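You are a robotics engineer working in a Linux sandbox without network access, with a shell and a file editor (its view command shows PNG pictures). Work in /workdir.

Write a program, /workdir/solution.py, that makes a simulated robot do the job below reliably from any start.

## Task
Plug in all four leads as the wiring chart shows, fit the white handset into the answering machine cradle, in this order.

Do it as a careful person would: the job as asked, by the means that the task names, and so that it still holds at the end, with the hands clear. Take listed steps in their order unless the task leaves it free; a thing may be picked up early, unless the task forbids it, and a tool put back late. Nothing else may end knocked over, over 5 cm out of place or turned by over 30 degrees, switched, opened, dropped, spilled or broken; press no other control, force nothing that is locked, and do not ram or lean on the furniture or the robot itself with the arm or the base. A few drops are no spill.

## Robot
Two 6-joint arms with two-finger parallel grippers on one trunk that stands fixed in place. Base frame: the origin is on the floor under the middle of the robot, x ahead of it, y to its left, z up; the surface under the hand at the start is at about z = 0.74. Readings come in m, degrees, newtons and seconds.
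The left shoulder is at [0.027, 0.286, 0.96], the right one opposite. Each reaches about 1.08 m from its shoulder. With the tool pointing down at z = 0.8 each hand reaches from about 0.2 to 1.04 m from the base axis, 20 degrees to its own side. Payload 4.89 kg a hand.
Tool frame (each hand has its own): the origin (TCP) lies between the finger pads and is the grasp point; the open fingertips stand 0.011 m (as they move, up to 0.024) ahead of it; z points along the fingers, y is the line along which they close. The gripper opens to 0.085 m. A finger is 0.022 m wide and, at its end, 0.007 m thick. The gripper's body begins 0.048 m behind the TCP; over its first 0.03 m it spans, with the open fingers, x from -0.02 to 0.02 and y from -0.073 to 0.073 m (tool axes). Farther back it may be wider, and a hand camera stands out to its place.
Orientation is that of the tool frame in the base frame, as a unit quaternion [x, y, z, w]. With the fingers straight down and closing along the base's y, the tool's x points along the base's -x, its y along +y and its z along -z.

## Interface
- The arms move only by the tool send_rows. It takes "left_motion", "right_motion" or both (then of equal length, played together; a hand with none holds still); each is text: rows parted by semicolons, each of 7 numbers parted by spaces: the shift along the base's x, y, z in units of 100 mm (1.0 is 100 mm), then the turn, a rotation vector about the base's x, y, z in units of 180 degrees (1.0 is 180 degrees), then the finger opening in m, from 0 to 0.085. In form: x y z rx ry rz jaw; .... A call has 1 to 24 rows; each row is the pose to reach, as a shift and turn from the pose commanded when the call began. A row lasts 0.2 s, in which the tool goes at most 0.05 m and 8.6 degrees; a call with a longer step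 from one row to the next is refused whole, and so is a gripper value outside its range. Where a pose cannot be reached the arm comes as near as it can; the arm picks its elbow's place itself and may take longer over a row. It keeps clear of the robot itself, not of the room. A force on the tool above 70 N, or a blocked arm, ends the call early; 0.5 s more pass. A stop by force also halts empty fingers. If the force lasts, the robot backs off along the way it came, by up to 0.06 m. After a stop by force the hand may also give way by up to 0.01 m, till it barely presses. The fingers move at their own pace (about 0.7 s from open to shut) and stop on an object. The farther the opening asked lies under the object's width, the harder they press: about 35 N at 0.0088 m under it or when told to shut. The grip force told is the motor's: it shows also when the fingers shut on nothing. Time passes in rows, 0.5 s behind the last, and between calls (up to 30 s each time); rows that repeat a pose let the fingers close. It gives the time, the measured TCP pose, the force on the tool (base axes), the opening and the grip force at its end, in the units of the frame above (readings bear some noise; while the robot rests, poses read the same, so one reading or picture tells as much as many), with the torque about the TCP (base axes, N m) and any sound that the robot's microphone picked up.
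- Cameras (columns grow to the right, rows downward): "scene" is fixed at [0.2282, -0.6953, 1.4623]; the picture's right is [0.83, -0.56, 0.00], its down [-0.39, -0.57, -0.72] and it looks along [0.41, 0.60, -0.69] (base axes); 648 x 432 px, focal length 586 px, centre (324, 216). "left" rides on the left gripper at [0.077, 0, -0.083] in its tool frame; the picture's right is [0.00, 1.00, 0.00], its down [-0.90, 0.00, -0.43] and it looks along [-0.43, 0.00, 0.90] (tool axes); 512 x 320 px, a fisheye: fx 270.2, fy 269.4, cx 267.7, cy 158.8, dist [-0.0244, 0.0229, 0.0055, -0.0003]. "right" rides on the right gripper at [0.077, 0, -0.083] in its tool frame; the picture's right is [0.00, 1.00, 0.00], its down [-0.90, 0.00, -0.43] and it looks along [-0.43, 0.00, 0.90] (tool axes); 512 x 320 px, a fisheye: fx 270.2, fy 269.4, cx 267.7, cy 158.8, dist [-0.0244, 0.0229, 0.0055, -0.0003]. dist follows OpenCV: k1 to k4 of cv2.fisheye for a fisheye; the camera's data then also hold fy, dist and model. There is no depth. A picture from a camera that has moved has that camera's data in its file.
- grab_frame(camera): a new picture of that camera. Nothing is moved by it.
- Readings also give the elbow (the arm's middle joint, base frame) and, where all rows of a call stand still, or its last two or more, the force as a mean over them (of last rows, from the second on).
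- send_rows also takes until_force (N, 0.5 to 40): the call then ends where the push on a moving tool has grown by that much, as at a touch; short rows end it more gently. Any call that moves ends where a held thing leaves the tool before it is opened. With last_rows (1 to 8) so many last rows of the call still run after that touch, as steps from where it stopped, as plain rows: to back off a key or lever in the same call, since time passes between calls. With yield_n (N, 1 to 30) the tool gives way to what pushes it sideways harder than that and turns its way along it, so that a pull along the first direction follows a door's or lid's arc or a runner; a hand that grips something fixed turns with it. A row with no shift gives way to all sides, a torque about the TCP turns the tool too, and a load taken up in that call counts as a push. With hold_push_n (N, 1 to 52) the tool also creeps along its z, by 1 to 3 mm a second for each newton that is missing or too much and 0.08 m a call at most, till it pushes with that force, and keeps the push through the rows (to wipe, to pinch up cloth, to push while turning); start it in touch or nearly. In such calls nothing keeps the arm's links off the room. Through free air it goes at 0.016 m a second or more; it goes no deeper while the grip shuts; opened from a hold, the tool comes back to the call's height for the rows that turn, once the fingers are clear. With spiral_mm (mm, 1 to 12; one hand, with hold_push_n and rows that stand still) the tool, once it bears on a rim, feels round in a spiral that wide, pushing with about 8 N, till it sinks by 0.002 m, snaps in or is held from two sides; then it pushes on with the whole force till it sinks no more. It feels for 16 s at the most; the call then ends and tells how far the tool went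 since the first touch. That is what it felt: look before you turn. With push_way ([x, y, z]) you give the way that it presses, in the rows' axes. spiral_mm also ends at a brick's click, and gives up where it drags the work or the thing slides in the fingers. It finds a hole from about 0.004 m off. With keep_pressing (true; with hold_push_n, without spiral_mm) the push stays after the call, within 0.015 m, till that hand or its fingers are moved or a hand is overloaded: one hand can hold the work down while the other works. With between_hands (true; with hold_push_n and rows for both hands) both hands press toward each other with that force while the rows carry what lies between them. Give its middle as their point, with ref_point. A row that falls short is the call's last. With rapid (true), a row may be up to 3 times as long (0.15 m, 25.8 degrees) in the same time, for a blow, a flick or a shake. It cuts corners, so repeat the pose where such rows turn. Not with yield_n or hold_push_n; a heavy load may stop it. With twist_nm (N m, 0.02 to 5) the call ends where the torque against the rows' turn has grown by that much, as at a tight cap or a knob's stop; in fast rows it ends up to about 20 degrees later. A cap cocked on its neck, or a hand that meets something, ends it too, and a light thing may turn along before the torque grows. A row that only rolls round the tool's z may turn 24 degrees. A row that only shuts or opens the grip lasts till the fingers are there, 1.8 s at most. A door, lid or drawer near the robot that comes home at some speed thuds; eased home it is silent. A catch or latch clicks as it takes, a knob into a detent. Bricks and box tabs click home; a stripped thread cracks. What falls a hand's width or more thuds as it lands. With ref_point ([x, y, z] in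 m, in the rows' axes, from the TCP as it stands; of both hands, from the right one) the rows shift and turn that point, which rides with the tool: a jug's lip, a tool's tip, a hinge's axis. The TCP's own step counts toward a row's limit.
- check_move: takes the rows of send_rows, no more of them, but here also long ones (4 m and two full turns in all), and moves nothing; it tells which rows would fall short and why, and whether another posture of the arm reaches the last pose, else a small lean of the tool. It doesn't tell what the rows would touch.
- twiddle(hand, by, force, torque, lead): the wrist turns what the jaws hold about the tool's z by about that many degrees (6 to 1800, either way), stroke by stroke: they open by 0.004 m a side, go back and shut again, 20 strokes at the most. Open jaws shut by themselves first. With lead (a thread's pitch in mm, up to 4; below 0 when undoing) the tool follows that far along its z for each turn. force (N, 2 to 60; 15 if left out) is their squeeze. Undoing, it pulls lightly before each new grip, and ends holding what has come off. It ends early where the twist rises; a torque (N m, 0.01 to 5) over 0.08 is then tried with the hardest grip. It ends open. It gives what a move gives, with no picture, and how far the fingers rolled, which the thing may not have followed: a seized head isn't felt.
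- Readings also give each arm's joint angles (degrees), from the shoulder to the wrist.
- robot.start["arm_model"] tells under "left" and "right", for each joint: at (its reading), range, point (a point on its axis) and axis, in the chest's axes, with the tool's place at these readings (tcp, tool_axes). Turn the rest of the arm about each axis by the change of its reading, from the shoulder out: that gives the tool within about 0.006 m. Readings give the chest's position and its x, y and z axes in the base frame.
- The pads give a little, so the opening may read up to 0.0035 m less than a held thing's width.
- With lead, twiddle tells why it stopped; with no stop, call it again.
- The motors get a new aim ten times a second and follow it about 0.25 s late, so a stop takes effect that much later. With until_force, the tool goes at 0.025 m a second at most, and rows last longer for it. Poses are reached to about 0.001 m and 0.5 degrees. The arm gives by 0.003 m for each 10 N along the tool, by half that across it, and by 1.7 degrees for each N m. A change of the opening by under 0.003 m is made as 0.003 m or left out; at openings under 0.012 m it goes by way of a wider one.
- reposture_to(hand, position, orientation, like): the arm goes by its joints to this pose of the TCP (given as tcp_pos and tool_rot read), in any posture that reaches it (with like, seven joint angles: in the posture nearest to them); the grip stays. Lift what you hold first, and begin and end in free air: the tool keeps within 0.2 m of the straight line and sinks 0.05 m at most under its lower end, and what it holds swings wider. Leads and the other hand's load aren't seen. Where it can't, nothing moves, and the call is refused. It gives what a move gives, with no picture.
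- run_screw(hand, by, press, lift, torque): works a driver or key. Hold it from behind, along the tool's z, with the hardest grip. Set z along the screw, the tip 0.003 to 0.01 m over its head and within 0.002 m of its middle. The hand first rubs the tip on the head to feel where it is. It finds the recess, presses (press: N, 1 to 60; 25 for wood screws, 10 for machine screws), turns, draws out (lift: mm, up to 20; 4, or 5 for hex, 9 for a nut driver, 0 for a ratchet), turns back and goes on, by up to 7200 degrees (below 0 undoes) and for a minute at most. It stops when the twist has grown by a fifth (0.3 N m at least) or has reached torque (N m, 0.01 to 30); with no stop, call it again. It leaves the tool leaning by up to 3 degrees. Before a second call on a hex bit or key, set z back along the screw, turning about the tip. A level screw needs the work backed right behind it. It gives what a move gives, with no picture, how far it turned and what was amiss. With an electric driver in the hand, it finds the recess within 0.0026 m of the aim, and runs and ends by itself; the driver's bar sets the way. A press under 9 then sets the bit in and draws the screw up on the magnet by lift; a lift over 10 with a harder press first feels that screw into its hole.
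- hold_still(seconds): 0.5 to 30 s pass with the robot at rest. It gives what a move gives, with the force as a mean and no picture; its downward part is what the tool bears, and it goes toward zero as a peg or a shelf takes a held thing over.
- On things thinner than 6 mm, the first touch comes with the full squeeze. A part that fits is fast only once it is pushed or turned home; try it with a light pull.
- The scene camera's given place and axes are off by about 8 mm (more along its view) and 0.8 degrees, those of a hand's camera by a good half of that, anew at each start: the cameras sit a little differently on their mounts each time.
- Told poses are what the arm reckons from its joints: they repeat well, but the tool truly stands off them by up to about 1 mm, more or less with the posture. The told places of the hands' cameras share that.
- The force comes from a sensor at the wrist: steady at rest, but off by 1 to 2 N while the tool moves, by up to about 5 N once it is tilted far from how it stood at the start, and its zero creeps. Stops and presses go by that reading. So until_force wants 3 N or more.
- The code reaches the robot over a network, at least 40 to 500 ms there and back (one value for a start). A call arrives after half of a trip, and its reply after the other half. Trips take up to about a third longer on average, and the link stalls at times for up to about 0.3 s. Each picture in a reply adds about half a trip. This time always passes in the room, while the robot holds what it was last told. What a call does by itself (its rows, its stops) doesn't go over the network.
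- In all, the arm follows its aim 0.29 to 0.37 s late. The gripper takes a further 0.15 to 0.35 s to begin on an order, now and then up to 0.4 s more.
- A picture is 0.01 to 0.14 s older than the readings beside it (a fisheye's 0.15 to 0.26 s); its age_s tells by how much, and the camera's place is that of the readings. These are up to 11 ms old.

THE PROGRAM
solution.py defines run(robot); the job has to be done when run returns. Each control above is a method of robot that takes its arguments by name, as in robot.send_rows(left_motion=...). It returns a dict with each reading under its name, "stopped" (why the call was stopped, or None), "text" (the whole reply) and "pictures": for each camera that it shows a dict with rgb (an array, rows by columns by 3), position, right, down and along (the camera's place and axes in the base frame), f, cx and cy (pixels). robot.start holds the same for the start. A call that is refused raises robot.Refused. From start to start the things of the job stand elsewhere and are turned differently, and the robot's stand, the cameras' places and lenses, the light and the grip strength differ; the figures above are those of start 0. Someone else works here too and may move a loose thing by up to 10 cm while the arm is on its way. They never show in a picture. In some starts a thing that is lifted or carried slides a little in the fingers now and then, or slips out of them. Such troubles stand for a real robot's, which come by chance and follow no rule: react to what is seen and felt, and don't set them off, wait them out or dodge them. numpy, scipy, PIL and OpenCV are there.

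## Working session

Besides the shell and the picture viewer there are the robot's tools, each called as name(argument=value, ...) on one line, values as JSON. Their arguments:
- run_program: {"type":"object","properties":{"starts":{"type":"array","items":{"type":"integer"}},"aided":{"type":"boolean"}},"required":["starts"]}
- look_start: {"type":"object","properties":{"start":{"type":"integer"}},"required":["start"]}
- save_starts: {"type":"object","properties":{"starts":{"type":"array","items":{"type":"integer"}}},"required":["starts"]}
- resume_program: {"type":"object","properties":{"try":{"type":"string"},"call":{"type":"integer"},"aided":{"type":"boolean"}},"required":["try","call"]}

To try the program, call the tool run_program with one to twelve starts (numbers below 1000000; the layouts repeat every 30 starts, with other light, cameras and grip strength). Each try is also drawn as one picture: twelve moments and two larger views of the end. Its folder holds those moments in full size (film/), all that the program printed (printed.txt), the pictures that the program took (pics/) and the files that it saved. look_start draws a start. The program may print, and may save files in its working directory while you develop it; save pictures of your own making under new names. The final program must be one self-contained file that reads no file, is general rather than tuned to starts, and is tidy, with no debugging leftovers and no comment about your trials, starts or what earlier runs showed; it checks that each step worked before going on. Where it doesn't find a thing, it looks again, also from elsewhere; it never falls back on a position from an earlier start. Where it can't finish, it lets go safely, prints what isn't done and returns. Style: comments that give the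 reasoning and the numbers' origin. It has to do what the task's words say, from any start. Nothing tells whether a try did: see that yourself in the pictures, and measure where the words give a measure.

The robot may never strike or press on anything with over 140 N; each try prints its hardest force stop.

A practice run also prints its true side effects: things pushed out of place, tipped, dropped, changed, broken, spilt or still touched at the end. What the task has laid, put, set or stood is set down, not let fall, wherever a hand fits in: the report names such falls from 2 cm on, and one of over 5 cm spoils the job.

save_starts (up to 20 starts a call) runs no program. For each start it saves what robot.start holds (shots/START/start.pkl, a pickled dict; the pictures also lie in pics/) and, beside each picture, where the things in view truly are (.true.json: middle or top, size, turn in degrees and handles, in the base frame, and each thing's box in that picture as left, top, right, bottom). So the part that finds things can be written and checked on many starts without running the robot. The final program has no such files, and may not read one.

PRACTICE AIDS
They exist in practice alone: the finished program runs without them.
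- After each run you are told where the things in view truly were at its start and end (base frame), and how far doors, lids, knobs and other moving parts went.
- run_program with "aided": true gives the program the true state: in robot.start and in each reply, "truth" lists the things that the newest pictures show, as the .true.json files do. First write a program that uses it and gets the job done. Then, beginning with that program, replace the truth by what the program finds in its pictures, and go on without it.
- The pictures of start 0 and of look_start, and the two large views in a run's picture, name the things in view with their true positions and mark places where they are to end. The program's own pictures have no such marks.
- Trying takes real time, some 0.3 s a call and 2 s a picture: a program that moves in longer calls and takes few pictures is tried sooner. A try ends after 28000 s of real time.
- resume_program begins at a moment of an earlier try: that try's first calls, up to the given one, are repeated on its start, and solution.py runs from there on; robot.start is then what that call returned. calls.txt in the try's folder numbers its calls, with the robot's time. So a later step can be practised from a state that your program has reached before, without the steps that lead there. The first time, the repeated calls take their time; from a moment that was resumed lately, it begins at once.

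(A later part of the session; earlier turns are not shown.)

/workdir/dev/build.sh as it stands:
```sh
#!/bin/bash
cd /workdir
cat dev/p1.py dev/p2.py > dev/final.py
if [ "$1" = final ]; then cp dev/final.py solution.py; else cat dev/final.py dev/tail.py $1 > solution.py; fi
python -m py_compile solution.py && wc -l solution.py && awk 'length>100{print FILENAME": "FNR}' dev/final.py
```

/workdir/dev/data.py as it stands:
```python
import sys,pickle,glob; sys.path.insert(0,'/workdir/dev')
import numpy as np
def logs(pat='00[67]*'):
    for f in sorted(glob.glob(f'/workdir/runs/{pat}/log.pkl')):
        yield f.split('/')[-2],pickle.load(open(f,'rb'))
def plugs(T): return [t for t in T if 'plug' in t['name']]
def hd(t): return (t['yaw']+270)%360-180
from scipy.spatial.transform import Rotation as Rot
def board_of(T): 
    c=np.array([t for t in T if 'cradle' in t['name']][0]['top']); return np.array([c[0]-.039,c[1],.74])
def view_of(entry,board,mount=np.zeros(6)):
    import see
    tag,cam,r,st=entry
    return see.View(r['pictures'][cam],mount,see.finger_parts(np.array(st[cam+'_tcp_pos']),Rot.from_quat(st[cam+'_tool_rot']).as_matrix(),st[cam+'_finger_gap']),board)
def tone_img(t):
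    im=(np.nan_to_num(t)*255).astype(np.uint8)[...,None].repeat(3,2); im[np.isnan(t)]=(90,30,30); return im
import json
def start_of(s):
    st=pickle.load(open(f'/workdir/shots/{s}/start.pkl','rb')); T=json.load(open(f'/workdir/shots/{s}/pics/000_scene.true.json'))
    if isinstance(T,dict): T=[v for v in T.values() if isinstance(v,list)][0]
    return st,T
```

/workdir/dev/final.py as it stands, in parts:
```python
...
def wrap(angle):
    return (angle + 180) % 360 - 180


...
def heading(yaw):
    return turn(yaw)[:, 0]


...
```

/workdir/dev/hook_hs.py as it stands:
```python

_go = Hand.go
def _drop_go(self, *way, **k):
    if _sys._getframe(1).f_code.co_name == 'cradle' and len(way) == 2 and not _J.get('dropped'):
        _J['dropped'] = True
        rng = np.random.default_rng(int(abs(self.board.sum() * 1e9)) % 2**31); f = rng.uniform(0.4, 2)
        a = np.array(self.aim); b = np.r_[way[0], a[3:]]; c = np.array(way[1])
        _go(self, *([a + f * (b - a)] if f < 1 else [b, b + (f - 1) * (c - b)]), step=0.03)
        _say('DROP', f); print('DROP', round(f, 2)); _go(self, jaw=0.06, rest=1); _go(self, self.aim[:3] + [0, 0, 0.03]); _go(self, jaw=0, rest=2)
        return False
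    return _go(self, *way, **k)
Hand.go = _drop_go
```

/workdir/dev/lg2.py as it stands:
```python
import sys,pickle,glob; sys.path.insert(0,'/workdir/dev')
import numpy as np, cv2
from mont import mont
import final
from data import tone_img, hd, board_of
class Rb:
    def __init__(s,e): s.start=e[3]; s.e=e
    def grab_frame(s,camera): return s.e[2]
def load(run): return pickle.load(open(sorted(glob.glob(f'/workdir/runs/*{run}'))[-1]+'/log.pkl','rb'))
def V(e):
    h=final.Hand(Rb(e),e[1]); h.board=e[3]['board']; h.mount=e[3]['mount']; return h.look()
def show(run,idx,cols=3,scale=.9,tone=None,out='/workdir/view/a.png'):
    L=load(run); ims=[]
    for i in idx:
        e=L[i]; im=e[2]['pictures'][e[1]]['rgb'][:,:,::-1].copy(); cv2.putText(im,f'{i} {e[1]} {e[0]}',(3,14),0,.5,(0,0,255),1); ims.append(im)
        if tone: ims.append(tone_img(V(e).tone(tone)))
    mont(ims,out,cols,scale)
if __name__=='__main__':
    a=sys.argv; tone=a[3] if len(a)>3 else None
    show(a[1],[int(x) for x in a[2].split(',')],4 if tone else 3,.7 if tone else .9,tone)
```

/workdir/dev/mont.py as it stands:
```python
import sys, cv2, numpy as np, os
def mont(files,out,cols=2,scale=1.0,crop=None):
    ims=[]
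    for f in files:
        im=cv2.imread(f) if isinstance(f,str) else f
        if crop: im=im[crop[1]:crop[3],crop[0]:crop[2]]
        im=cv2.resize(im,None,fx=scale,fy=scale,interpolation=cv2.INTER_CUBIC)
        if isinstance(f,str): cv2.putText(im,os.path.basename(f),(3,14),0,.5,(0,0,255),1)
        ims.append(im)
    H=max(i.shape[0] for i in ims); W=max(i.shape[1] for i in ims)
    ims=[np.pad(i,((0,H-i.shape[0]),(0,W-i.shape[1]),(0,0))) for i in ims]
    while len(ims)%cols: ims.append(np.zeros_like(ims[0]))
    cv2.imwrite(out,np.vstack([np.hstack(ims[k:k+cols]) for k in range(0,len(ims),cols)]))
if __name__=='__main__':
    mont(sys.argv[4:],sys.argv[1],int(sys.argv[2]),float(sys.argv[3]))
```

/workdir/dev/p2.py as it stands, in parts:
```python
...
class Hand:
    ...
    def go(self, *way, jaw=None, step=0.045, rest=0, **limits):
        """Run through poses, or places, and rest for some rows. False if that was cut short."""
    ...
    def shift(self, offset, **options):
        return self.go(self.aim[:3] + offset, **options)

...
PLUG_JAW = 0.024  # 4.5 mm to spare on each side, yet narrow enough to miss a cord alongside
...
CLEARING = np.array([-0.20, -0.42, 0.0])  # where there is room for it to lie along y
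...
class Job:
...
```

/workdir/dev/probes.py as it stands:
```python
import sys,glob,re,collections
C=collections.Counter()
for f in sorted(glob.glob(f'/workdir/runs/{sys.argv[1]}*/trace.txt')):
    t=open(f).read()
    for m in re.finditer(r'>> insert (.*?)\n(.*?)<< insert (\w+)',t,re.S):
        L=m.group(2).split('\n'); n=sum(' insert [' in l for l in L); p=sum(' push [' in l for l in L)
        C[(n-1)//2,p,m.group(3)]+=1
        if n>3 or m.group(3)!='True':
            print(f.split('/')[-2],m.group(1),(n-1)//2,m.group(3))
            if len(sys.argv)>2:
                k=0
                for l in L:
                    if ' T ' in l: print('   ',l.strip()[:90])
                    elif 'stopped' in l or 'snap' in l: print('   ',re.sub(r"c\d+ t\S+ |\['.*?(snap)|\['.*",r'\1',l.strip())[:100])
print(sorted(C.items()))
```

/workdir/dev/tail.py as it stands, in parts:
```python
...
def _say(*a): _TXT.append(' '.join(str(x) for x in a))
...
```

run_program(starts=[261,262,263,264,265,266,267,268,269,270,271,272], aided=true)

```text
start 261: the program ran to its end; ended at 556 s after 281 calls; force stops 0; side effects: none; picture: runs/027_start261/film.png
truly, at the start (base frame, m): grey lead middle [0.685, 0.392, 0.743]; grey plug middle [0.794, 0.382, 0.746], turned -114.0 degrees; grey plug middle [0.765, 0.316, 0.746], turned -114.0 degrees; green lead middle [0.659, -0.004, 0.743]; green plug middle [0.761, 0.04, 0.746], turned -86.0 degrees; green plug middle [0.766, -0.032, 0.746], turned -86.0 degrees; black lead middle [0.612, 0.154, 0.743]; black plug middle [0.718, 0.181, 0.746], turned -95.0 degrees; black plug middle [0.711, 0.109, 0.746], turned -95.0 degrees; black lead middle [0.62, -0.127, 0.743]; black plug middle [0.718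, -0.08, 0.746], turned -83.0 degrees; black plug middle [0.726, -0.151, 0.746], turned -83.0 degrees; white handset middle [0.831, -0.304, 0.814], turned -127.0 degrees; answering machine cradle top [0.907, -0.015, 0.824], turned -90.0 degrees
truly, at the end (base frame, m): grey lead middle [0.756, 0.312, 0.766]; grey plug middle [0.855, 0.375, 0.788], turned -90.0 degrees; grey plug middle [0.855, 0.25, 0.788], turned -90.0 degrees; green lead middle [0.763, 0.088, 0.765]; green plug middle [0.855, 0.18, 0.788], turned -90.0 degrees; green plug middle [0.854, -0.003, 0.788], turned -90.0 degrees; black lead middle [0.791, -0.035, 0.78]; black plug middle [0.853, 0.11, 0.788], turned -89.0 degrees; black plug middle [0.853, -0.18, 0.788], turned -91.0 degrees; black lead middle [0.762, -0.158, 0.765]; black plug middle [0.853, -0.067, 0.788], turned -90.0 degrees; black plug middle [0.853, -0.25, 0.788], turned -90.0 degrees; white handset middle [0.906, -0.015, 0.898], turned -90.0 degrees; answering machine cradle top [0.907, -0.015, 0.824], turned -90.0 degrees
All leads and the handset are in.
real 708 cpu 18 sim 555.7 pics 70 {'grasp_plug': 9, 'insert': 8, 'lay_plug': 1, 'park': 1, 'cradle': 1} []

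start 262: the program ran to its end; ended at 678 s after 288 calls; force stops 0; side effects: none; picture: runs/027_start262/film.png
truly, at the start (base frame, m): grey lead middle [0.46, 0.323, 0.743]; grey plug middle [0.532, 0.406, 0.746], turned -60.0 degrees; grey plug middle [0.568, 0.344, 0.746], turned -60.0 degrees; green lead middle [0.464, 0.144, 0.743]; green plug middle [0.574, 0.143, 0.746], turned -110.0 degrees; green plug middle [0.55, 0.075, 0.746], turned -110.0 degrees; black lead middle [0.508, 0.23, 0.743]; black plug middle [0.608, 0.271, 0.746], turned -87.0 degrees; black plug middle [0.612, 0.199, 0.746], turned -87.0 degrees; black lead middle [0.484, -0.193, 0.743]; black plug middle [0.581, -0.143, 0.746], turned -82.0 degrees; black plug middle [0.59, -0.214, 0.746], turned -82.0 degrees; white handset middle [0.719, -0.388, 0.814], turned 32.0 degrees; answering machine cradle top [0.73, 0.02, 0.824], turned -90.0 degrees
truly, at the end (base frame, m): grey lead middle [0.579, 0.348, 0.765]; grey plug middle [0.678, 0.41, 0.788], turned -90.0 degrees; grey plug middle [0.678, 0.285, 0.788], turned -90.0 degrees; green lead middle [0.586, 0.123, 0.765]; green plug middle [0.678, 0.215, 0.788], turned -90.0 degrees; green plug middle [0.678, 0.032, 0.788], turned -90.0 degrees; black lead middle [0.614, 0.001, 0.78]; black plug middle [0.676, 0.145, 0.788], turned -90.0 degrees; black plug middle [0.676, -0.144, 0.788], turned -91.0 degrees; black lead middle [0.586, -0.123, 0.765]; black plug middle [0.676, -0.032, 0.788], turned -90.0 degrees; black plug middle [0.676, -0.215, 0.788], turned -90.0 degrees; white handset middle [0.73, 0.02, 0.898], turned -90.0 degrees; answering machine cradle top [0.73, 0.02, 0.824], turned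 -90.0 degrees
All leads and the handset are in.
real 851 cpu 17 sim 677.4 pics 69 {'grasp_plug': 9, 'insert': 8, 'lay_plug': 1, 'park': 1, 'cradle': 1} []

start 263: the program ran to its end; ended at 581 s after 279 calls; force stops 0; side effects: none; picture: runs/027_start263/film.png
truly, at the start (base frame, m): grey lead middle [0.488, 0.417, 0.743]; grey plug middle [0.596, 0.393, 0.746], turned -121.0 degrees; grey plug middle [0.558, 0.331, 0.746], turned -121.0 degrees; green lead middle [0.523, 0.0, 0.743]; green plug middle [0.633, -0.014, 0.746], turned -116.0 degrees; green plug middle [0.601, -0.079, 0.746], turned -116.0 degrees; black lead middle [0.476, 0.133, 0.743]; black plug middle [0.569, 0.19, 0.746], turned -78.0 degrees; black plug middle [0.584, 0.12, 0.746], turned -78.0 degrees; black lead middle [0.484, -0.211, 0.743]; black plug middle [0.593, -0.201, 0.746], turned -104.0 degrees; black plug middle [0.575, -0.271, 0.746], turned -104.0 degrees; white handset middle [0.596, -0.409, 0.814], turned 129.0 degrees; answering machine cradle top [0.73, -0.05, 0.824], turned -90.0 degrees
truly, at the end (base frame, m): grey lead middle [0.579, 0.277, 0.766]; grey plug middle [0.678, 0.339, 0.788], turned -90.0 degrees; grey plug middle [0.678, 0.214, 0.788], turned -90.0 degrees; green lead middle [0.586, 0.053, 0.765]; green plug middle [0.678, 0.144, 0.788], turned -90.0 degrees; green plug middle [0.678, -0.039, 0.788], turned -90.0 degrees; black lead middle [0.615, -0.07, 0.78]; black plug middle [0.676, 0.075, 0.788], turned -91.0 degrees; black plug middle [0.676, -0.215, 0.788], turned -91.0 degrees; black lead middle [0.585, -0.194, 0.764]; black plug middle [0.676, -0.103, 0.787], turned -90.0 degrees; black plug middle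 [0.676, -0.286, 0.787], turned -90.0 degrees; white handset middle [0.731, -0.05, 0.898], turned -90.0 degrees; answering machine cradle top [0.73, -0.05, 0.824], turned -90.0 degrees
All leads and the handset are in.
real 744 cpu 18 sim 581.1 pics 68 {'grasp_plug': 9, 'insert': 8, 'lay_plug': 1, 'park': 1, 'cradle': 1} []

start 264: the program ran to its end; ended at 595 s after 283 calls; force stops 0; side effects: none; picture: runs/027_start264/film.png
truly, at the start (base frame, m): grey lead middle [0.702, 0.401, 0.743]; grey plug middle [0.811, 0.381, 0.746], turned -120.0 degrees; grey plug middle [0.775, 0.318, 0.746], turned -120.0 degrees; green lead middle [0.705, -0.036, 0.743]; green plug middle [0.815, -0.038, 0.746], turned -110.0 degrees; green plug middle [0.79, -0.106, 0.746], turned -110.0 degrees; black lead middle [0.677, 0.188, 0.743]; black plug middle [0.783, 0.166, 0.746], turned -122.0 degrees; black plug middle [0.746, 0.104, 0.746], turned -122.0 degrees; black lead middle [0.699, -0.261, 0.743]; black plug middle [0.78, -0.19, 0.746], turned -67.0 degrees; black plug middle [0.809, -0.256, 0.746], turned -67.0 degrees; white handset middle [0.701, -0.326, 0.814], turned 100.0 degrees; answering machine cradle top [0.942, -0.051, 0.824], turned -90.0 degrees
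truly, at the end (base frame, m): grey lead middle [0.791, 0.277, 0.766]; grey plug middle [0.89, 0.34, 0.788], turned -90.0 degrees; grey plug middle [0.89, 0.214, 0.788], turned -90.0 degrees; green lead middle [0.798, 0.052, 0.765]; green plug middle [0.89, 0.144, 0.788], turned -90.0 degrees; green plug middle [0.89, -0.039, 0.788], turned -90.0 degrees; black lead middle [0.827, -0.07, 0.78]; black plug middle [0.888, 0.075, 0.788], turned -90.0 degrees; black plug middle [0.888, -0.215, 0.788], turned -91.0 degrees; black lead middle [0.798, -0.193, 0.764]; black plug middle [0.888, -0.103, 0.788], turned -89.0 degrees; black plug middle [0.888, -0.285, 0.788], turned -90.0 degrees; white handset middle [0.942, -0.051, 0.898], turned -90.0 degrees; answering machine cradle top [0.942, -0.051, 0.824], turned -90.0 degrees
All leads and the handset are in.
real 762 cpu 18 sim 594.7 pics 68 {'grasp_plug': 9, 'insert': 8, 'lay_plug': 1, 'park': 1, 'cradle': 1} []

start 265: the program ran to its end; ended at 614 s after 282 calls; force stops 0; side effects: none; picture: runs/027_start265/film.png
truly, at the start (base frame, m): grey lead middle [0.481, 0.293, 0.742]; grey plug middle [0.564, 0.366, 0.746], turned -67.0 degrees; grey plug middle [0.591, 0.299, 0.746], turned -67.0 degrees; green lead middle [0.551, 0.055, 0.743]; green plug middle [0.659, 0.077, 0.746], turned -97.0 degrees; green plug middle [0.65, 0.006, 0.746], turned -97.0 degrees; black lead middle [0.586, 0.169, 0.743]; black plug middle [0.651, 0.257, 0.746], turned -56.0 degrees; black plug middle [0.691, 0.197, 0.746], turned -56.0 degrees; black lead middle [0.582, -0.124, 0.743]; black plug middle [0.677, -0.07, 0.746], turned -80.0 degrees; black plug middle [0.69, -0.141, 0.746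], turned -80.0 degrees; white handset middle [0.721, -0.232, 0.814], turned 175.0 degrees; answering machine cradle top [0.8, 0.02, 0.824], turned -90.0 degrees
truly, at the end (base frame, m): grey lead middle [0.65, 0.347, 0.765]; grey plug middle [0.748, 0.41, 0.788], turned -90.0 degrees; grey plug middle [0.748, 0.285, 0.788], turned -90.0 degrees; green lead middle [0.656, 0.123, 0.765]; green plug middle [0.748, 0.215, 0.788], turned -90.0 degrees; green plug middle [0.748, 0.032, 0.788], turned -90.0 degrees; black lead middle [0.685, 0.0, 0.78]; black plug middle [0.747, 0.145, 0.788], turned -89.0 degrees; black plug middle [0.747, -0.144, 0.788], turned -91.0 degrees; black lead middle [0.656, -0.123, 0.764]; black plug middle [0.747, -0.032, 0.788], turned -90.0 degrees; black plug middle [0.747, -0.215, 0.788], turned -90.0 degrees; white handset middle [0.801, 0.02, 0.898], turned -90.0 degrees; answering machine cradle top [0.8, 0.02, 0.824], turned -90.0 degrees
All leads and the handset are in.
real 774 cpu 20 sim 614.0 pics 70 {'grasp_plug': 9, 'insert': 8, 'lay_plug': 1, 'park': 1, 'cradle': 1} []

start 266: the program ran to its end; ended at 642 s after 280 calls; force stops 0; side effects: none; picture: runs/027_start266/film.png
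truly, at the start (base frame, m): grey lead middle [0.465, 0.336, 0.743]; grey plug middle [0.558, 0.396, 0.746], turned -76.0 degrees; grey plug middle [0.575, 0.326, 0.746], turned -76.0 degrees; green lead middle [0.536, -0.005, 0.743]; green plug middle [0.641, -0.037, 0.746], turned -126.0 degrees; green plug middle [0.599, -0.095, 0.746], turned -126.0 degrees; black lead middle [0.508, 0.237, 0.743]; black plug middle [0.616, 0.243, 0.746], turned -106.0 degrees; black plug middle [0.597, 0.174, 0.746], turned -106.0 degrees; black lead middle [0.514, -0.24, 0.743]; black plug middle [0.59, -0.163, 0.746], turned -64.0 degrees; black plug middle [0.621, -0.227, 0.746], turned -64.0 degrees; white handset middle [0.732, -0.413, 0.814], turned 60.0 degrees; answering machine cradle top [0.73, -0.05, 0.824], turned -90.0 degrees
truly, at the end (base frame, m): grey lead middle [0.579, 0.277, 0.766]; grey plug middle [0.678, 0.34, 0.788], turned -90.0 degrees; grey plug middle [0.678, 0.215, 0.788], turned -90.0 degrees; green lead middle [0.586, 0.052, 0.765]; green plug middle [0.678, 0.144, 0.788], turned -90.0 degrees; green plug middle [0.678, -0.039, 0.788], turned -90.0 degrees; black lead middle [0.615, -0.07, 0.78]; black plug middle [0.676, 0.075, 0.788], turned -90.0 degrees; black plug middle [0.676, -0.215, 0.788], turned -91.0 degrees; black lead middle [0.586, -0.194, 0.765]; black plug middle [0.676, -0.103, 0.788], turned -90.0 degrees; black plug middle [0.676, -0.285, 0.788], turned -90.0 degrees; white handset middle [0.73, -0.05, 0.898], turned -90.0 degrees; answering machine cradle top [0.73, -0.05, 0.824], turned -90.0 degrees
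All leads and the handset are in.
real 798 cpu 18 sim 641.8 pics 69 {'grasp_plug': 9, 'insert': 8, 'lay_plug': 1, 'park': 1, 'cradle': 1} []

start 267: the program ran to its end; ended at 531 s after 280 calls; force stops 0; side effects: none; picture: runs/027_start267/film.png
truly, at the start (base frame, m): grey lead middle [0.566, 0.241, 0.743]; grey plug middle [0.667, 0.286, 0.746], turned -85.0 degrees; grey plug middle [0.673, 0.214, 0.746], turned -85.0 degrees; green lead middle [0.579, -0.149, 0.743]; green plug middle [0.673, -0.091, 0.746], turned -77.0 degrees; green plug middle [0.689, -0.162, 0.746], turned -77.0 degrees; black lead middle [0.557, -0.006, 0.743]; black plug middle [0.646, 0.055, 0.746], turned -75.0 degrees; black plug middle [0.665, -0.015, 0.746], turned -75.0 degrees; black lead middle [0.554, -0.278, 0.743]; black plug middle [0.654, -0.235, 0.746], turned -86.0 degrees; black plug middle [0.659, -0.307, 0.746], turned -86.0 degrees; white handset middle [0.722, -0.476, 0.814], turned -4.0 degrees; answering machine cradle top [0.836, -0.157, 0.824], turned -90.0 degrees
truly, at the end (base frame, m): grey lead middle [0.685, 0.171, 0.766]; grey plug middle [0.784, 0.233, 0.788], turned -90.0 degrees; grey plug middle [0.784, 0.108, 0.788], turned -90.0 degrees; green lead middle [0.692, -0.053, 0.765]; green plug middle [0.784, 0.039, 0.788], turned -90.0 degrees; green plug middle [0.784, -0.145, 0.788], turned -90.0 degrees; black lead middle [0.721, -0.176, 0.78]; black plug middle [0.782, -0.032, 0.787], turned -90.0 degrees; black plug middle [0.782, -0.321, 0.788], turned -91.0 degrees; black lead middle [0.691, -0.3, 0.765]; black plug middle [0.782, -0.209, 0.788], turned -90.0 degrees; black plug middle [0.782,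 -0.391, 0.788], turned -90.0 degrees; white handset middle [0.835, -0.156, 0.898], turned -90.0 degrees; answering machine cradle top [0.836, -0.157, 0.824], turned -90.0 degrees
All leads and the handset are in.
real 711 cpu 17 sim 531.3 pics 68 {'grasp_plug': 9, 'insert': 8, 'lay_plug': 1, 'park': 1, 'cradle': 1} []

start 268: the program ran to its end; ended at 686 s after 280 calls; force stops 0; side effects: none; picture: runs/027_start268/film.png
truly, at the start (base frame, m): grey lead middle [0.601, 0.52, 0.743]; grey plug middle [0.711, 0.514, 0.746], turned -112.0 degrees; grey plug middle [0.684, 0.447, 0.746], turned -112.0 degrees; green lead middle [0.609, 0.042, 0.744]; green plug middle [0.703, 0.102, 0.746], turned -75.0 degrees; green plug middle [0.717, 0.031, 0.746], turned -77.0 degrees; black lead middle [0.561, 0.234, 0.743]; black plug middle [0.669, 0.22, 0.746], turned -117.0 degrees; black plug middle [0.637, 0.156, 0.746], turned -117.0 degrees; black lead middle [0.516, 0.004, 0.742]; black plug middle [0.622, -0.018, 0.747], turned -126.0 degrees; black plug middle [0.585, -0.081, 0.746], turned -122.0 degrees; white handset middle [0.752, -0.192, 0.814], turned -112.0 degrees; answering machine cradle top [0.836, 0.056, 0.824], turned -90.0 degrees
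truly, at the end (base frame, m): grey lead middle [0.685, 0.383, 0.766]; grey plug middle [0.784, 0.446, 0.788], turned -90.0 degrees; grey plug middle [0.784, 0.321, 0.788], turned -90.0 degrees; green lead middle [0.692, 0.155, 0.765]; green plug middle [0.784, 0.251, 0.788], turned -90.0 degrees; green plug middle [0.784, 0.067, 0.788], turned -90.0 degrees; black lead middle [0.721, 0.036, 0.779]; black plug middle [0.782, 0.181, 0.788], turned -90.0 degrees; black plug middle [0.782, -0.109, 0.787], turned -91.0 degrees; black lead middle [0.692, -0.092, 0.765]; black plug middle [0.782, 0.004, 0.787], turned -90.0 degrees; black plug middle [0.782, -0.179, 0.788], turned -90.0 degrees; white handset middle [0.836, 0.056, 0.898], turned -90.0 degrees; answering machine cradle top [0.836, 0.056, 0.824], turned -90.0 degrees
All leads and the handset are in.
real 871 cpu 18 sim 685.4 pics 70 {'grasp_plug': 9, 'insert': 8, 'lay_plug': 1, 'park': 1, 'cradle': 1} []

start 269: the program ran to its end; ended at 640 s after 291 calls; force stops 0; side effects: none; picture: runs/027_start269/film.png
truly, at the start (base frame, m): grey lead middle [0.577, 0.227, 0.743]; grey plug middle [0.675, 0.278, 0.746], turned -82.0 degrees; grey plug middle [0.686, 0.207, 0.746], turned -82.0 degrees; green lead middle [0.559, -0.093, 0.743]; green plug middle [0.668, -0.082, 0.746], turned -104.0 degrees; green plug middle [0.652, -0.152, 0.746], turned -104.0 degrees; black lead middle [0.605, 0.086, 0.743]; black plug middle [0.713, 0.073, 0.746], turned -116.0 degrees; black plug middle [0.681, 0.009, 0.746], turned -116.0 degrees; black lead middle [0.591, -0.238, 0.743]; black plug middle [0.7, -0.236, 0.746], turned -108.0 degrees; black plug middle [0.677, -0.304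, 0.746], turned -108.0 degrees; white handset middle [0.759, -0.22, 0.814], turned 131.0 degrees; answering machine cradle top [0.836, -0.157, 0.824], turned -90.0 degrees
truly, at the end (base frame, m): grey lead middle [0.685, 0.171, 0.766]; grey plug middle [0.784, 0.233, 0.788], turned -90.0 degrees; grey plug middle [0.784, 0.108, 0.788], turned -90.0 degrees; green lead middle [0.692, -0.053, 0.765]; green plug middle [0.784, 0.039, 0.788], turned -90.0 degrees; green plug middle [0.784, -0.144, 0.788], turned -90.0 degrees; black lead middle [0.721, -0.176, 0.78]; black plug middle [0.782, -0.031, 0.788], turned -90.0 degrees; black plug middle [0.782, -0.321, 0.788], turned -91.0 degrees; black lead middle [0.691, -0.3, 0.764]; black plug middle [0.782, -0.209, 0.787], turned -90.0 degrees; black plug middle [0.782, -0.391, 0.788], turned -90.0 degrees; white handset middle [0.836, -0.157, 0.898], turned -90.0 degrees; answering machine cradle top [0.836, -0.157, 0.824], turned -90.0 degrees
All leads and the handset are in.
real 805 cpu 19 sim 639.5 pics 74 {'grasp_plug': 9, 'insert': 8, 'lay_plug': 1, 'park': 1, 'cradle': 1} []

start 270: the program ran to its end; ended at 559 s after 279 calls; force stops 0; side effects: none; picture: runs/027_start270/film.png
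truly, at the start (base frame, m): grey lead middle [0.512, 0.328, 0.742]; grey plug middle [0.616, 0.292, 0.746], turned -128.0 degrees; grey plug middle [0.571, 0.235, 0.746], turned -128.0 degrees; green lead middle [0.57, -0.11, 0.743]; green plug middle [0.644, -0.029, 0.746], turned -61.0 degrees; green plug middle [0.678, -0.092, 0.746], turned -61.0 degrees; black lead middle [0.582, 0.064, 0.743]; black plug middle [0.677, 0.118, 0.746], turned -79.0 degrees; black plug middle [0.69, 0.048, 0.746], turned -80.0 degrees; black lead middle [0.61, -0.194, 0.743]; black plug middle [0.706, -0.143, 0.746], turned -82.0 degrees; black plug middle [0.717, -0.214, 0.746], turned -82.0 degrees; white handset middle [0.589, -0.467, 0.814], turned -33.0 degrees; answering machine cradle top [0.836, -0.086, 0.824], turned -90.0 degrees
truly, at the end (base frame, m): grey lead middle [0.685, 0.242, 0.765]; grey plug middle [0.784, 0.304, 0.788], turned -90.0 degrees; grey plug middle [0.784, 0.179, 0.788], turned -90.0 degrees; green lead middle [0.692, 0.017, 0.765]; green plug middle [0.784, 0.109, 0.788], turned -90.0 degrees; green plug middle [0.784, -0.074, 0.788], turned -90.0 degrees; black lead middle [0.721, -0.105, 0.78]; black plug middle [0.782, 0.039, 0.788], turned -90.0 degrees; black plug middle [0.782, -0.25, 0.788], turned -91.0 degrees; black lead middle [0.692, -0.229, 0.765]; black plug middle [0.782, -0.138, 0.788], turned -90.0 degrees; black plug middle [0.782, -0.321, 0.788], turned -90.0 degrees; white handset middle [0.835, -0.085, 0.898], turned -90.0 degrees; answering machine cradle top [0.836, -0.086, 0.824], turned -90.0 degrees
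All leads and the handset are in.
real 726 cpu 17 sim 558.8 pics 68 {'grasp_plug': 9, 'insert': 8, 'lay_plug': 1, 'park': 1, 'cradle': 1} []

start 271: the program ran to its end; ended at 576 s after 278 calls; force stops 0; side effects: none; picture: runs/027_start271/film.png
truly, at the start (base frame, m): grey lead middle [0.479, 0.371, 0.743]; grey plug middle [0.584, 0.406, 0.746], turned -91.0 degrees; grey plug middle [0.583, 0.334, 0.746], turned -91.0 degrees; green lead middle [0.524, 0.005, 0.743]; green plug middle [0.635, 0.002, 0.746], turned -111.0 degrees; green plug middle [0.609, -0.065, 0.746], turned -111.0 degrees; black lead middle [0.497, 0.148, 0.743]; black plug middle [0.603, 0.172, 0.746], turned -97.0 degrees; black plug middle [0.594, 0.101, 0.746], turned -97.0 degrees; black lead middle [0.472, -0.224, 0.743]; black plug middle [0.577, -0.196, 0.746], turned -95.0 degrees; black plug middle [0.571, -0.268, 0.746], turned -95.0 degrees; white handset middle [0.48, -0.35, 0.814], turned -22.0 degrees; answering machine cradle top [0.73, -0.05, 0.824], turned -90.0 degrees
truly, at the end (base frame, m): grey lead middle [0.579, 0.277, 0.765]; grey plug middle [0.678, 0.339, 0.788], turned -90.0 degrees; grey plug middle [0.678, 0.214, 0.788], turned -90.0 degrees; green lead middle [0.586, 0.053, 0.765]; green plug middle [0.678, 0.145, 0.788], turned -90.0 degrees; green plug middle [0.678, -0.039, 0.788], turned -90.0 degrees; black lead middle [0.615, -0.07, 0.78]; black plug middle [0.676, 0.075, 0.788], turned -90.0 degrees; black plug middle [0.676, -0.215, 0.788], turned -91.0 degrees; black lead middle [0.586, -0.194, 0.765]; black plug middle [0.676, -0.103, 0.788], turned -90.0 degrees; black plug middle [0.676, -0.286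, 0.788], turned -89.0 degrees; white handset middle [0.731, -0.05, 0.898], turned -90.0 degrees; answering machine cradle top [0.73, -0.05, 0.824], turned -90.0 degrees
All leads and the handset are in.
real 747 cpu 19 sim 575.4 pics 68 {'grasp_plug': 9, 'insert': 8, 'lay_plug': 1, 'park': 1, 'cradle': 1} []

start 272: the program ran to its end; ended at 649 s after 295 calls; force stops 0; side effects: none; picture: runs/027_start272/film.png
truly, at the start (base frame, m): grey lead middle [0.352, 0.325, 0.743]; grey plug middle [0.456, 0.361, 0.746], turned -90.0 degrees; grey plug middle [0.456, 0.289, 0.746], turned -90.0 degrees; green lead middle [0.371, -0.055, 0.743]; green plug middle [0.469, 0.015, 0.746], turned -66.0 degrees; green plug middle [0.471, -0.066, 0.746], turned -69.0 degrees; black lead middle [0.43, 0.241, 0.743]; black plug middle [0.54, 0.226, 0.746], turned -122.0 degrees; black plug middle [0.503, 0.165, 0.746], turned -122.0 degrees; black lead middle [0.44, -0.139, 0.743]; black plug middle [0.544, -0.1, 0.746], turned -83.0 degrees; black plug middle [0.54, -0.171, 0.746], turned -90.0 degrees; white handset middle [0.525, -0.386, 0.814], turned 89.0 degrees; answering machine cradle top [0.659, -0.05, 0.824], turned -90.0 degrees
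truly, at the end (base frame, m): grey lead middle [0.508, 0.277, 0.765]; grey plug middle [0.607, 0.339, 0.788], turned -90.0 degrees; grey plug middle [0.607, 0.215, 0.788], turned -90.0 degrees; green lead middle [0.515, 0.052, 0.765]; green plug middle [0.607, 0.144, 0.788], turned -90.0 degrees; green plug middle [0.607, -0.039, 0.788], turned -90.0 degrees; black lead middle [0.544, -0.07, 0.78]; black plug middle [0.605, 0.075, 0.788], turned -90.0 degrees; black plug middle [0.605, -0.215, 0.788], turned -91.0 degrees; black lead middle [0.515, -0.194, 0.765]; black plug middle [0.605, -0.102, 0.788], turned -90.0 degrees; black plug middle [0.605, -0.285, 0.788], turned -90.0 degrees; white handset middle [0.658, -0.05, 0.898], turned -90.0 degrees; answering machine cradle top [0.659, -0.05, 0.824], turned -90.0 degrees
All leads and the handset are in.
real 828 cpu 18 sim 649.3 pics 71 {'grasp_plug': 10, 'insert': 8, 'lay_plug': 2, 'park': 1, 'cradle': 1} []
```

```bash
cd /workdir; python dev/probes.py 027; cat > dev/hook_half.py <<'E'

_push = Job.push
def _half(self, socket, home):
    k = _J.setdefault('pushes', 0); _J['pushes'] += 1
    if k in (1, 3, 7) and _sys._getframe(1).f_code.co_name == 'insert':
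        _say('HALF', socket); print('HALF', socket)
        self.hand.go(jaw=PLUG_JAW + 0.004, rest=2); self.hand.shift([-0.012, 0, 0.05], step=0.01)
        return True
    return _push(self, socket, home)
Job.push = _half
_mh = Job.move_handset
def _flip(self, handset, pose, span, *way):
    if pose[4] == -50 and not _J.get('flipped'):
        _J['flipped'] = True; _say('FLIP'); print('FLIP')
        top = wrap(pose[3] + 180); x, y, _ = self.board + CLEARING + 0.055 * heading(top)
        pose = [x, y, pose[2], top, -50, 0]; way = [[x, y, 0.915], way[1]]
    return _mh(self, handset, pose, span, *way)
Job.move_handset = _flip
E
sed 's/rng.uniform(0.4, 2)/rng.uniform(1.05, 1.3)/' dev/hook_hs.py > dev/_h.py; cat dev/hook_half.py >> dev/_h.py; dev/build.sh dev/_h.py
```

```text
[((0, 0, 'True'), 9), ((0, 1, 'True'), 81), ((1, 1, 'True'), 6)]
1249 solution.py
```

run_program(starts=[273,274,275,276,277], aided=true)

```text
start 273: the program ran to its end; ended at 774 s after 397 calls; force stops 0; side effects: none; picture: runs/028_start273/film.png
truly, at the start (base frame, m): grey lead middle [0.454, 0.424, 0.742]; grey plug middle [0.555, 0.468, 0.746], turned -85.0 degrees; grey plug middle [0.561, 0.396, 0.746], turned -85.0 degrees; green lead middle [0.498, 0.153, 0.743]; green plug middle [0.608, 0.15, 0.746], turned -110.0 degrees; green plug middle [0.583, 0.082, 0.746], turned -110.0 degrees; black lead middle [0.562, 0.311, 0.743]; black plug middle [0.655, 0.366, 0.746], turned -79.0 degrees; black plug middle [0.669, 0.295, 0.746], turned -79.0 degrees; black lead middle [0.46, -0.048, 0.743]; black plug middle [0.568, -0.064, 0.746], turned -118.0 degrees; black plug middle [0.534, -0.127, 0.746], turned -118.0 degrees; white handset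 middle [0.591, -0.211, 0.814], turned -175.0 degrees; answering machine cradle top [0.765, 0.056, 0.824], turned -90.0 degrees
truly, at the end (base frame, m): grey lead middle [0.614, 0.383, 0.766]; grey plug middle [0.713, 0.445, 0.788], turned -90.0 degrees; grey plug middle [0.713, 0.32, 0.788], turned -90.0 degrees; green lead middle [0.621, 0.159, 0.765]; green plug middle [0.713, 0.25, 0.788], turned -90.0 degrees; green plug middle [0.713, 0.067, 0.788], turned -90.0 degrees; black lead middle [0.65, 0.036, 0.78]; black plug middle [0.711, 0.181, 0.788], turned -90.0 degrees; black plug middle [0.711, -0.109, 0.788], turned -91.0 degrees; black lead middle [0.621, -0.088, 0.764]; black plug middle [0.711, 0.003, 0.788], turned -90.0 degrees; black plug middle [0.711, -0.179, 0.788], turned -90.0 degrees; white handset middle [0.765, 0.055, 0.898], turned -90.0 degrees; answering machine cradle top [0.765, 0.056, 0.824], turned -90.0 degrees
HALF LINE
HALF PHONE
HALF battery 6 V
DROP 1.12
All leads and the handset are in.
real 834 cpu 27 sim 774.1 pics 111 {'grasp_plug': 10, 'insert': 8, 'lay_plug': 1, 'park': 2, 'cradle': 2} ['344:cradle:heard: thud']

start 274: the program ran to its end; ended at 763 s after 415 calls; force stops 0; side effects: none; picture: runs/028_start274/film.png
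truly, at the start (base frame, m): grey lead middle [0.513, 0.491, 0.743]; grey plug middle [0.618, 0.46, 0.746], turned -125.0 degrees; grey plug middle [0.577, 0.401, 0.746], turned -125.0 degrees; green lead middle [0.557, 0.072, 0.743]; green plug middle [0.667, 0.084, 0.746], turned -103.0 degrees; green plug middle [0.651, 0.014, 0.746], turned -103.0 degrees; black lead middle [0.535, 0.278, 0.743]; black plug middle [0.626, 0.337, 0.746], turned -77.0 degrees; black plug middle [0.643, 0.267, 0.746], turned -77.0 degrees; black lead middle [0.511, -0.103, 0.743]; black plug middle [0.603, -0.044, 0.746], turned -77.0 degrees; black plug middle [0.619, -0.114, 0.746], turned -77.0 degrees; white handset middle [0.511, -0.295, 0.814], turned -19.0 degrees; answering machine cradle top [0.765, 0.056, 0.824], turned -90.0 degrees
truly, at the end (base frame, m): grey lead middle [0.614, 0.383, 0.766]; grey plug middle [0.713, 0.445, 0.788], turned -90.0 degrees; grey plug middle [0.713, 0.32, 0.788], turned -90.0 degrees; green lead middle [0.621, 0.158, 0.766]; green plug middle [0.713, 0.25, 0.788], turned -90.0 degrees; green plug middle [0.713, 0.067, 0.788], turned -90.0 degrees; black lead middle [0.493, 0.366, 0.743]; black plug middle [0.621, 0.337, 0.746], turned -112.0 degrees; black plug middle [0.509, 0.26, 0.746], turned -140.0 degrees; black lead middle [0.615, -0.115, 0.755]; black plug middle [0.705, -0.015, 0.752], turned -59.0 degrees; black plug middle [0.711, -0.179, 0.788], turned -90.0 degrees; white handset middle [0.765, 0.055, 0.898], turned -90.0 degrees; answering machine cradle top [0.765, 0.056, 0.824], turned -90.0 degrees
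HALF LINE
HALF PHONE
HALF machine 6 V
DROP 1.17
Not done: no plug is home in router 12 V; no plug is home in machine 6 V; no plug is home in battery 12 V
real 752 cpu 33 sim 763.3 pics 130 {'grasp_plug': 7, 'insert': 6, 'lay_plug': 1, 'park': 2, 'cradle': 2} ['346:cradle:heard: thud']

start 275: the program ran to its end; ended at 750 s after 406 calls; force stops 0; side effects: none; picture: runs/028_start275/film.png
truly, at the start (base frame, m): grey lead middle [0.437, 0.421, 0.743]; grey plug middle [0.543, 0.392, 0.746], turned -124.0 degrees; grey plug middle [0.503, 0.332, 0.746], turned -124.0 degrees; green lead middle [0.512, 0.064, 0.743]; green plug middle [0.621, 0.087, 0.746], turned -98.0 degrees; green plug middle [0.61, 0.016, 0.746], turned -98.0 degrees; black lead middle [0.481, 0.151, 0.743]; black plug middle [0.567, 0.216, 0.746], turned -70.0 degrees; black plug middle [0.591, 0.149, 0.746], turned -72.0 degrees; black lead middle [0.51, -0.102, 0.743]; black plug middle [0.616, -0.125, 0.746], turned -122.0 degrees; black plug middle [0.577, -0.186, 0.746], turned -122.0 degrees; white handset middle [0.485, -0.268, 0.814], turned -155.0 degrees; answering machine cradle top [0.73, 0.02, 0.824], turned -90.0 degrees
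truly, at the end (base frame, m): grey lead middle [0.579, 0.348, 0.766]; grey plug middle [0.678, 0.41, 0.788], turned -90.0 degrees; grey plug middle [0.678, 0.285, 0.788], turned -90.0 degrees; green lead middle [0.585, 0.123, 0.765]; green plug middle [0.678, 0.215, 0.788], turned -89.0 degrees; green plug middle [0.678, 0.032, 0.788], turned -90.0 degrees; black lead middle [0.615, 0.0, 0.781]; black plug middle [0.676, 0.145, 0.788], turned -90.0 degrees; black plug middle [0.676, -0.145, 0.788], turned -91.0 degrees; black lead middle [0.586, -0.123, 0.765]; black plug middle [0.676, -0.032, 0.788], turned -90.0 degrees; black plug middle [0.676, -0.215, 0.788], turned -90.0 degrees; white handset middle [0.729, 0.021, 0.898], turned -90.0 degrees; answering machine cradle top [0.73, 0.02, 0.824], turned -90.0 degrees
HALF PHONE
HALF TEL
HALF battery 12 V
DROP 1.17
All leads and the handset are in.
real 797 cpu 26 sim 750.4 pics 112 {'grasp_plug': 10, 'insert': 8, 'lay_plug': 1, 'park': 2, 'cradle': 2} ['353:cradle:heard: thud']

start 276: the program ran to its end; ended at 979 s after 443 calls; force stops 0; side effects: none; picture: runs/028_start276/film.png
truly, at the start (base frame, m): grey lead middle [0.496, 0.333, 0.743]; grey plug middle [0.602, 0.362, 0.746], turned -94.0 degrees; grey plug middle [0.597, 0.29, 0.746], turned -94.0 degrees; green lead middle [0.54, -0.088, 0.743]; green plug middle [0.621, -0.014, 0.746], turned -67.0 degrees; green plug middle [0.65, -0.08, 0.746], turned -67.0 degrees; black lead middle [0.528, 0.141, 0.743]; black plug middle [0.632, 0.171, 0.746], turned -94.0 degrees; black plug middle [0.628, 0.099, 0.746], turned -94.0 degrees; black lead middle [0.502, -0.292, 0.743]; black plug middle [0.592, -0.231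, 0.746], turned -75.0 degrees; black plug middle [0.611, -0.3, 0.746], turned -75.0 degrees; white handset middle [0.578, -0.47, 0.814], turned -164.0 degrees; answering machine cradle top [0.765, -0.086, 0.824], turned -90.0 degrees
truly, at the end (base frame, m): grey lead middle [0.614, 0.241, 0.765]; grey plug middle [0.713, 0.304, 0.788], turned -90.0 degrees; grey plug middle [0.713, 0.179, 0.788], turned -90.0 degrees; green lead middle [0.621, 0.017, 0.765]; green plug middle [0.713, 0.109, 0.788], turned -90.0 degrees; green plug middle [0.713, -0.074, 0.788], turned -90.0 degrees; black lead middle [0.65, -0.105, 0.78]; black plug middle [0.711, 0.039, 0.787], turned -90.0 degrees; black plug middle [0.711, -0.251, 0.788], turned -91.0 degrees; black lead middle [0.621, -0.229, 0.764]; black plug middle [0.711, -0.138, 0.788], turned -90.0 degrees; black plug middle [0.711, -0.321, 0.787], turned -90.0 degrees; white handset middle [0.765, -0.086, 0.898], turned -90.0 degrees; answering machine cradle top [0.765, -0.086, 0.824], turned -90.0 degrees
HALF LINE
HALF PHONE
HALF battery 12 V
DROP 1.09
FLIP
All leads and the handset are in.
real 995 cpu 28 sim 978.9 pics 112 {'grasp_plug': 10, 'insert': 9, 'lay_plug': 1, 'park': 1, 'cradle': 2} ['343:cradle:heard: thud']

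start 277: the program ran to its end; ended at 911 s after 389 calls; force stops 0; side effects: none; picture: runs/028_start277/film.png
truly, at the start (base frame, m): grey lead middle [0.587, 0.344, 0.743]; grey plug middle [0.697, 0.35, 0.746], turned -106.0 degrees; grey plug middle [0.678, 0.281, 0.746], turned -106.0 degrees; green lead middle [0.642, -0.023, 0.743]; green plug middle [0.731, 0.042, 0.746], turned -73.0 degrees; green plug middle [0.753, -0.027, 0.746], turned -73.0 degrees; black lead middle [0.601, 0.11, 0.743]; black plug middle [0.686, 0.177, 0.746], turned -71.0 degrees; black plug middle [0.709, 0.109, 0.746], turned -71.0 degrees; black lead middle [0.612, -0.25, 0.743]; black plug middle [0.678, -0.164, 0.746], turned -57.0 degrees; black plug middle [0.717, -0.224, 0.746], turned -57.0 degrees; white handset middle [0.771, -0.338, 0.814], turned -162.0 degrees; answering machine cradle top [0.871, -0.051, 0.824], turned -90.0 degrees
truly, at the end (base frame, m): grey lead middle [0.72, 0.277, 0.765]; grey plug middle [0.819, 0.339, 0.788], turned -90.0 degrees; grey plug middle [0.819, 0.214, 0.788], turned -90.0 degrees; green lead middle [0.727, 0.052, 0.765]; green plug middle [0.819, 0.144, 0.788], turned -90.0 degrees; green plug middle [0.819, -0.039, 0.788], turned -90.0 degrees; black lead middle [0.756, -0.07, 0.78]; black plug middle [0.817, 0.075, 0.788], turned -90.0 degrees; black plug middle [0.817, -0.215, 0.788], turned -91.0 degrees; black lead middle [0.727, -0.194, 0.764]; black plug middle [0.817, -0.102, 0.787], turned -91.0 degrees; black plug middle [0.817, -0.285, 0.788], turned -90.0 degrees; white handset middle [0.871, -0.051, 0.898], turned -90.0 degrees; answering machine cradle top [0.871, -0.051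, 0.824], turned -90.0 degrees
HALF LINE
HALF PHONE
HALF machine 6 V
DROP 1.11
All leads and the handset are in.
real 893 cpu 26 sim 911.0 pics 105 {'grasp_plug': 9, 'insert': 8, 'lay_plug': 1, 'park': 2, 'cradle': 2} ['336:cradle:heard: thud']
```

```bash
cd /workdir; n=$(grep -n "HALF machine" runs/028_start274/trace.txt | head -1 | cut -d: -f1); tail -n +$n runs/028_start274/trace.txt | grep -v " c[0-9]* t" | cut -c1-130 | sed -n '1,60p' | grep -n -A30 "loose_plugs \[machine 6 V,1" | head -32; echo; grep -h -A12 ">> press_home" runs/028_start27[36]/trace.txt | grep -v pic | cut -c1-130 | head -24; grep -c lay_over runs/028_start276/trace.txt
```

```text
3:>> loose_plugs [machine 6 V,1]
4-    c256 pic67 loose_plugs
5-      T bla(-0.021,-0.071,0.752,31,98)
6-<< find [black(-0.1553,-0.1452,-148,s0.29),black(-0.1288,-0.1304,32,s0.27)]
7-    c258 pic68 loose_plugs
8-<< find [black(-0.1254,-0.1310,31,s0.30),black(-0.1531,-0.2052,161,s0.30),black(-0.1520,-0.1460,-151,s0.30),black(-0.1373,-0.2091,
9-    c260 pic69 loose_plugs
10-<< find [black(-0.1089,-0.1195,24,s0.32),black(-0.1440,-0.1388,-152,s0.23)]
11-    c263 pic70 loose_plugs
12-<< find [black(-0.0758,-0.1027,-156,s0.37),black(-0.1480,-0.1389,-151,s0.36),black(-0.0493,-0.0895,-155,s0.33),black(-0.1077,-0.11
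13-    c265 pic71 loose_plugs
14-<< find [black(-0.1670,-0.1857,-83,s0.42),black(-0.0836,-0.2451,-20,s0.38),black(-0.0397,-0.2562,-9,s0.36),black(-0.1439,-0.2152,1
15-    c268 pic72 loose_plugs
16-<< find [black(-0.1191,-0.1265,30,s0.33),black(-0.1357,-0.1364,-152,s0.32)]
17-<< loose_plugs []
18->> empty_sockets [[machine 6 V]]
19-    c270 pic73 empty_sockets
20-<< empty_sockets {'machine 6 V'}
21-<< connect False
22->> empty_sockets [{'battery 6 V', 'PHONE', 'LINE', 'DSL', 'TEL'}]
23-    c273 pic74 empty_sockets
24-    c276 pic75 empty_sockets
25-<< empty_sockets set()
26->> ready_handset []
27->> find_handset []
28-    c278 pic76 spot_handset
29-<< find [stand(-0.1208,-0.4618,-0,s0.97)]
30-<< find [flat(-0.1073,-0.4615,-90,s0.50),flat(-0.1160,-0.4943,-84,s0.23)]
31-<< find [edge(-0.1018,-0.4339,75,s0.28),edge(-0.1082,-0.5034,-88,s0.13)]
32-<< spot_handset stand(-0.1208,-0.4618,-0,s0.97)
33-    c280 pic77 spot_handset
--

>> press_home [LINE,LINE]
    c124 t217.9 l press_home [-0.0416  0.3905  0.8667] -0 15 F [0.7, -0.6, -0.2] gap 0.0241 
    c125 t221.3 l press_home [-0.0261  0.39    0.8073] -0 15 F [0.1, -0.7, -0.8] gap 0.0241 
    c126 t223.0 l press_home [-0.0261  0.3902  0.8074] 0 15 F [0.5, 0.5, -0.3] gap 0.0149 
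    c127 t225.0 l push [-0.0177  0.3905  0.8073] -0 14 F [-2.4, 0.9, -0.1] gap 0.0149 ['heard: snap', 'stopped in row 6 (left hand
    c128 t226.2 l leave_plugged [-0.0179  0.3906  0.8071] -0 14 F [-0.1, -0.3, -0.2] gap 0.0149 ['stopped in row 3 (left hand): FO
    c129 t228.4 l leave_plugged [-0.0179  0.3906  0.8071] -0 14 F [0.6, -0.8, -0.5] gap 0.0281 
    c130 t231.2 l leave_plugged [-0.0298  0.3908  0.8571] -0 15 F [0.7, -0.6, -1.0] gap 0.0281 
<< press_home None
<< connect True
>> make_room_for_green []
>> loose_plugs [router 12 V,2]
    c131 t233.9 l loose_plugs [-0.1497  0.1794  0.9999] 0 0 F [0.3, 0.0, -0.1] gap 0.0848 
--
>> press_home [PHONE,PHONE]
    c186 t347.7 l press_home [-0.0416  0.1953  0.8671] -0 15 F [0.8, -0.6, -0.3] gap 0.0241 
    c187 t351.1 l press_home [-0.0263  0.1949  0.8073] -0 15 F [0.8, -0.7, -0.4] gap 0.0241 
    c188 t352.8 l press_home [-0.0264  0.1951  0.8074] -0 15 F [0.4, 0.1, -0.4] gap 0.0152 
    c189 t354.4 l push [-0.0224  0.1954  0.8072] -0 14 F [-1.8, 0.5, 0.9] gap 0.0149 ['heard: snap', 'stopped in row 5 (left hand)
    c190 t355.8 l leave_plugged [-0.0223  0.1954  0.8074] -0 14 F [0.3, -0.2, -0.4] gap 0.0149 ['stopped in row 3 (left hand): FOR
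    c191 t357.5 l leave_plugged [-0.0217  0.1951  0.8071] -0 15 F [0.6, -0.7, -0.5] gap 0.0281 
    c192 t360.3 l leave_plugged [-0.0338  0.1945  0.8565] -0 15 F [1.0, -0.8, -1.0] gap 0.0281 
<< press_home None
>> loose_plugs [PHONE,1]
2
```

```bash
cd /workdir; python dev/lg2.py 028_start274 67,71,73 black; grep -h -A6 "^HALF" runs/028_start27*/trace.txt | grep "HALF\|  T " | cut -c1-140; grep -A8 "^HALF" runs/028_start27[35]/trace.txt | grep -c xxx
```

```text
HALF LINE
HALF PHONE
HALF battery 6 V
HALF LINE
HALF PHONE
HALF machine 6 V
HALF PHONE
HALF TEL
HALF battery 12 V
HALF LINE
HALF PHONE
HALF battery 12 V
HALF LINE
HALF PHONE
HALF machine 6 V
0
```

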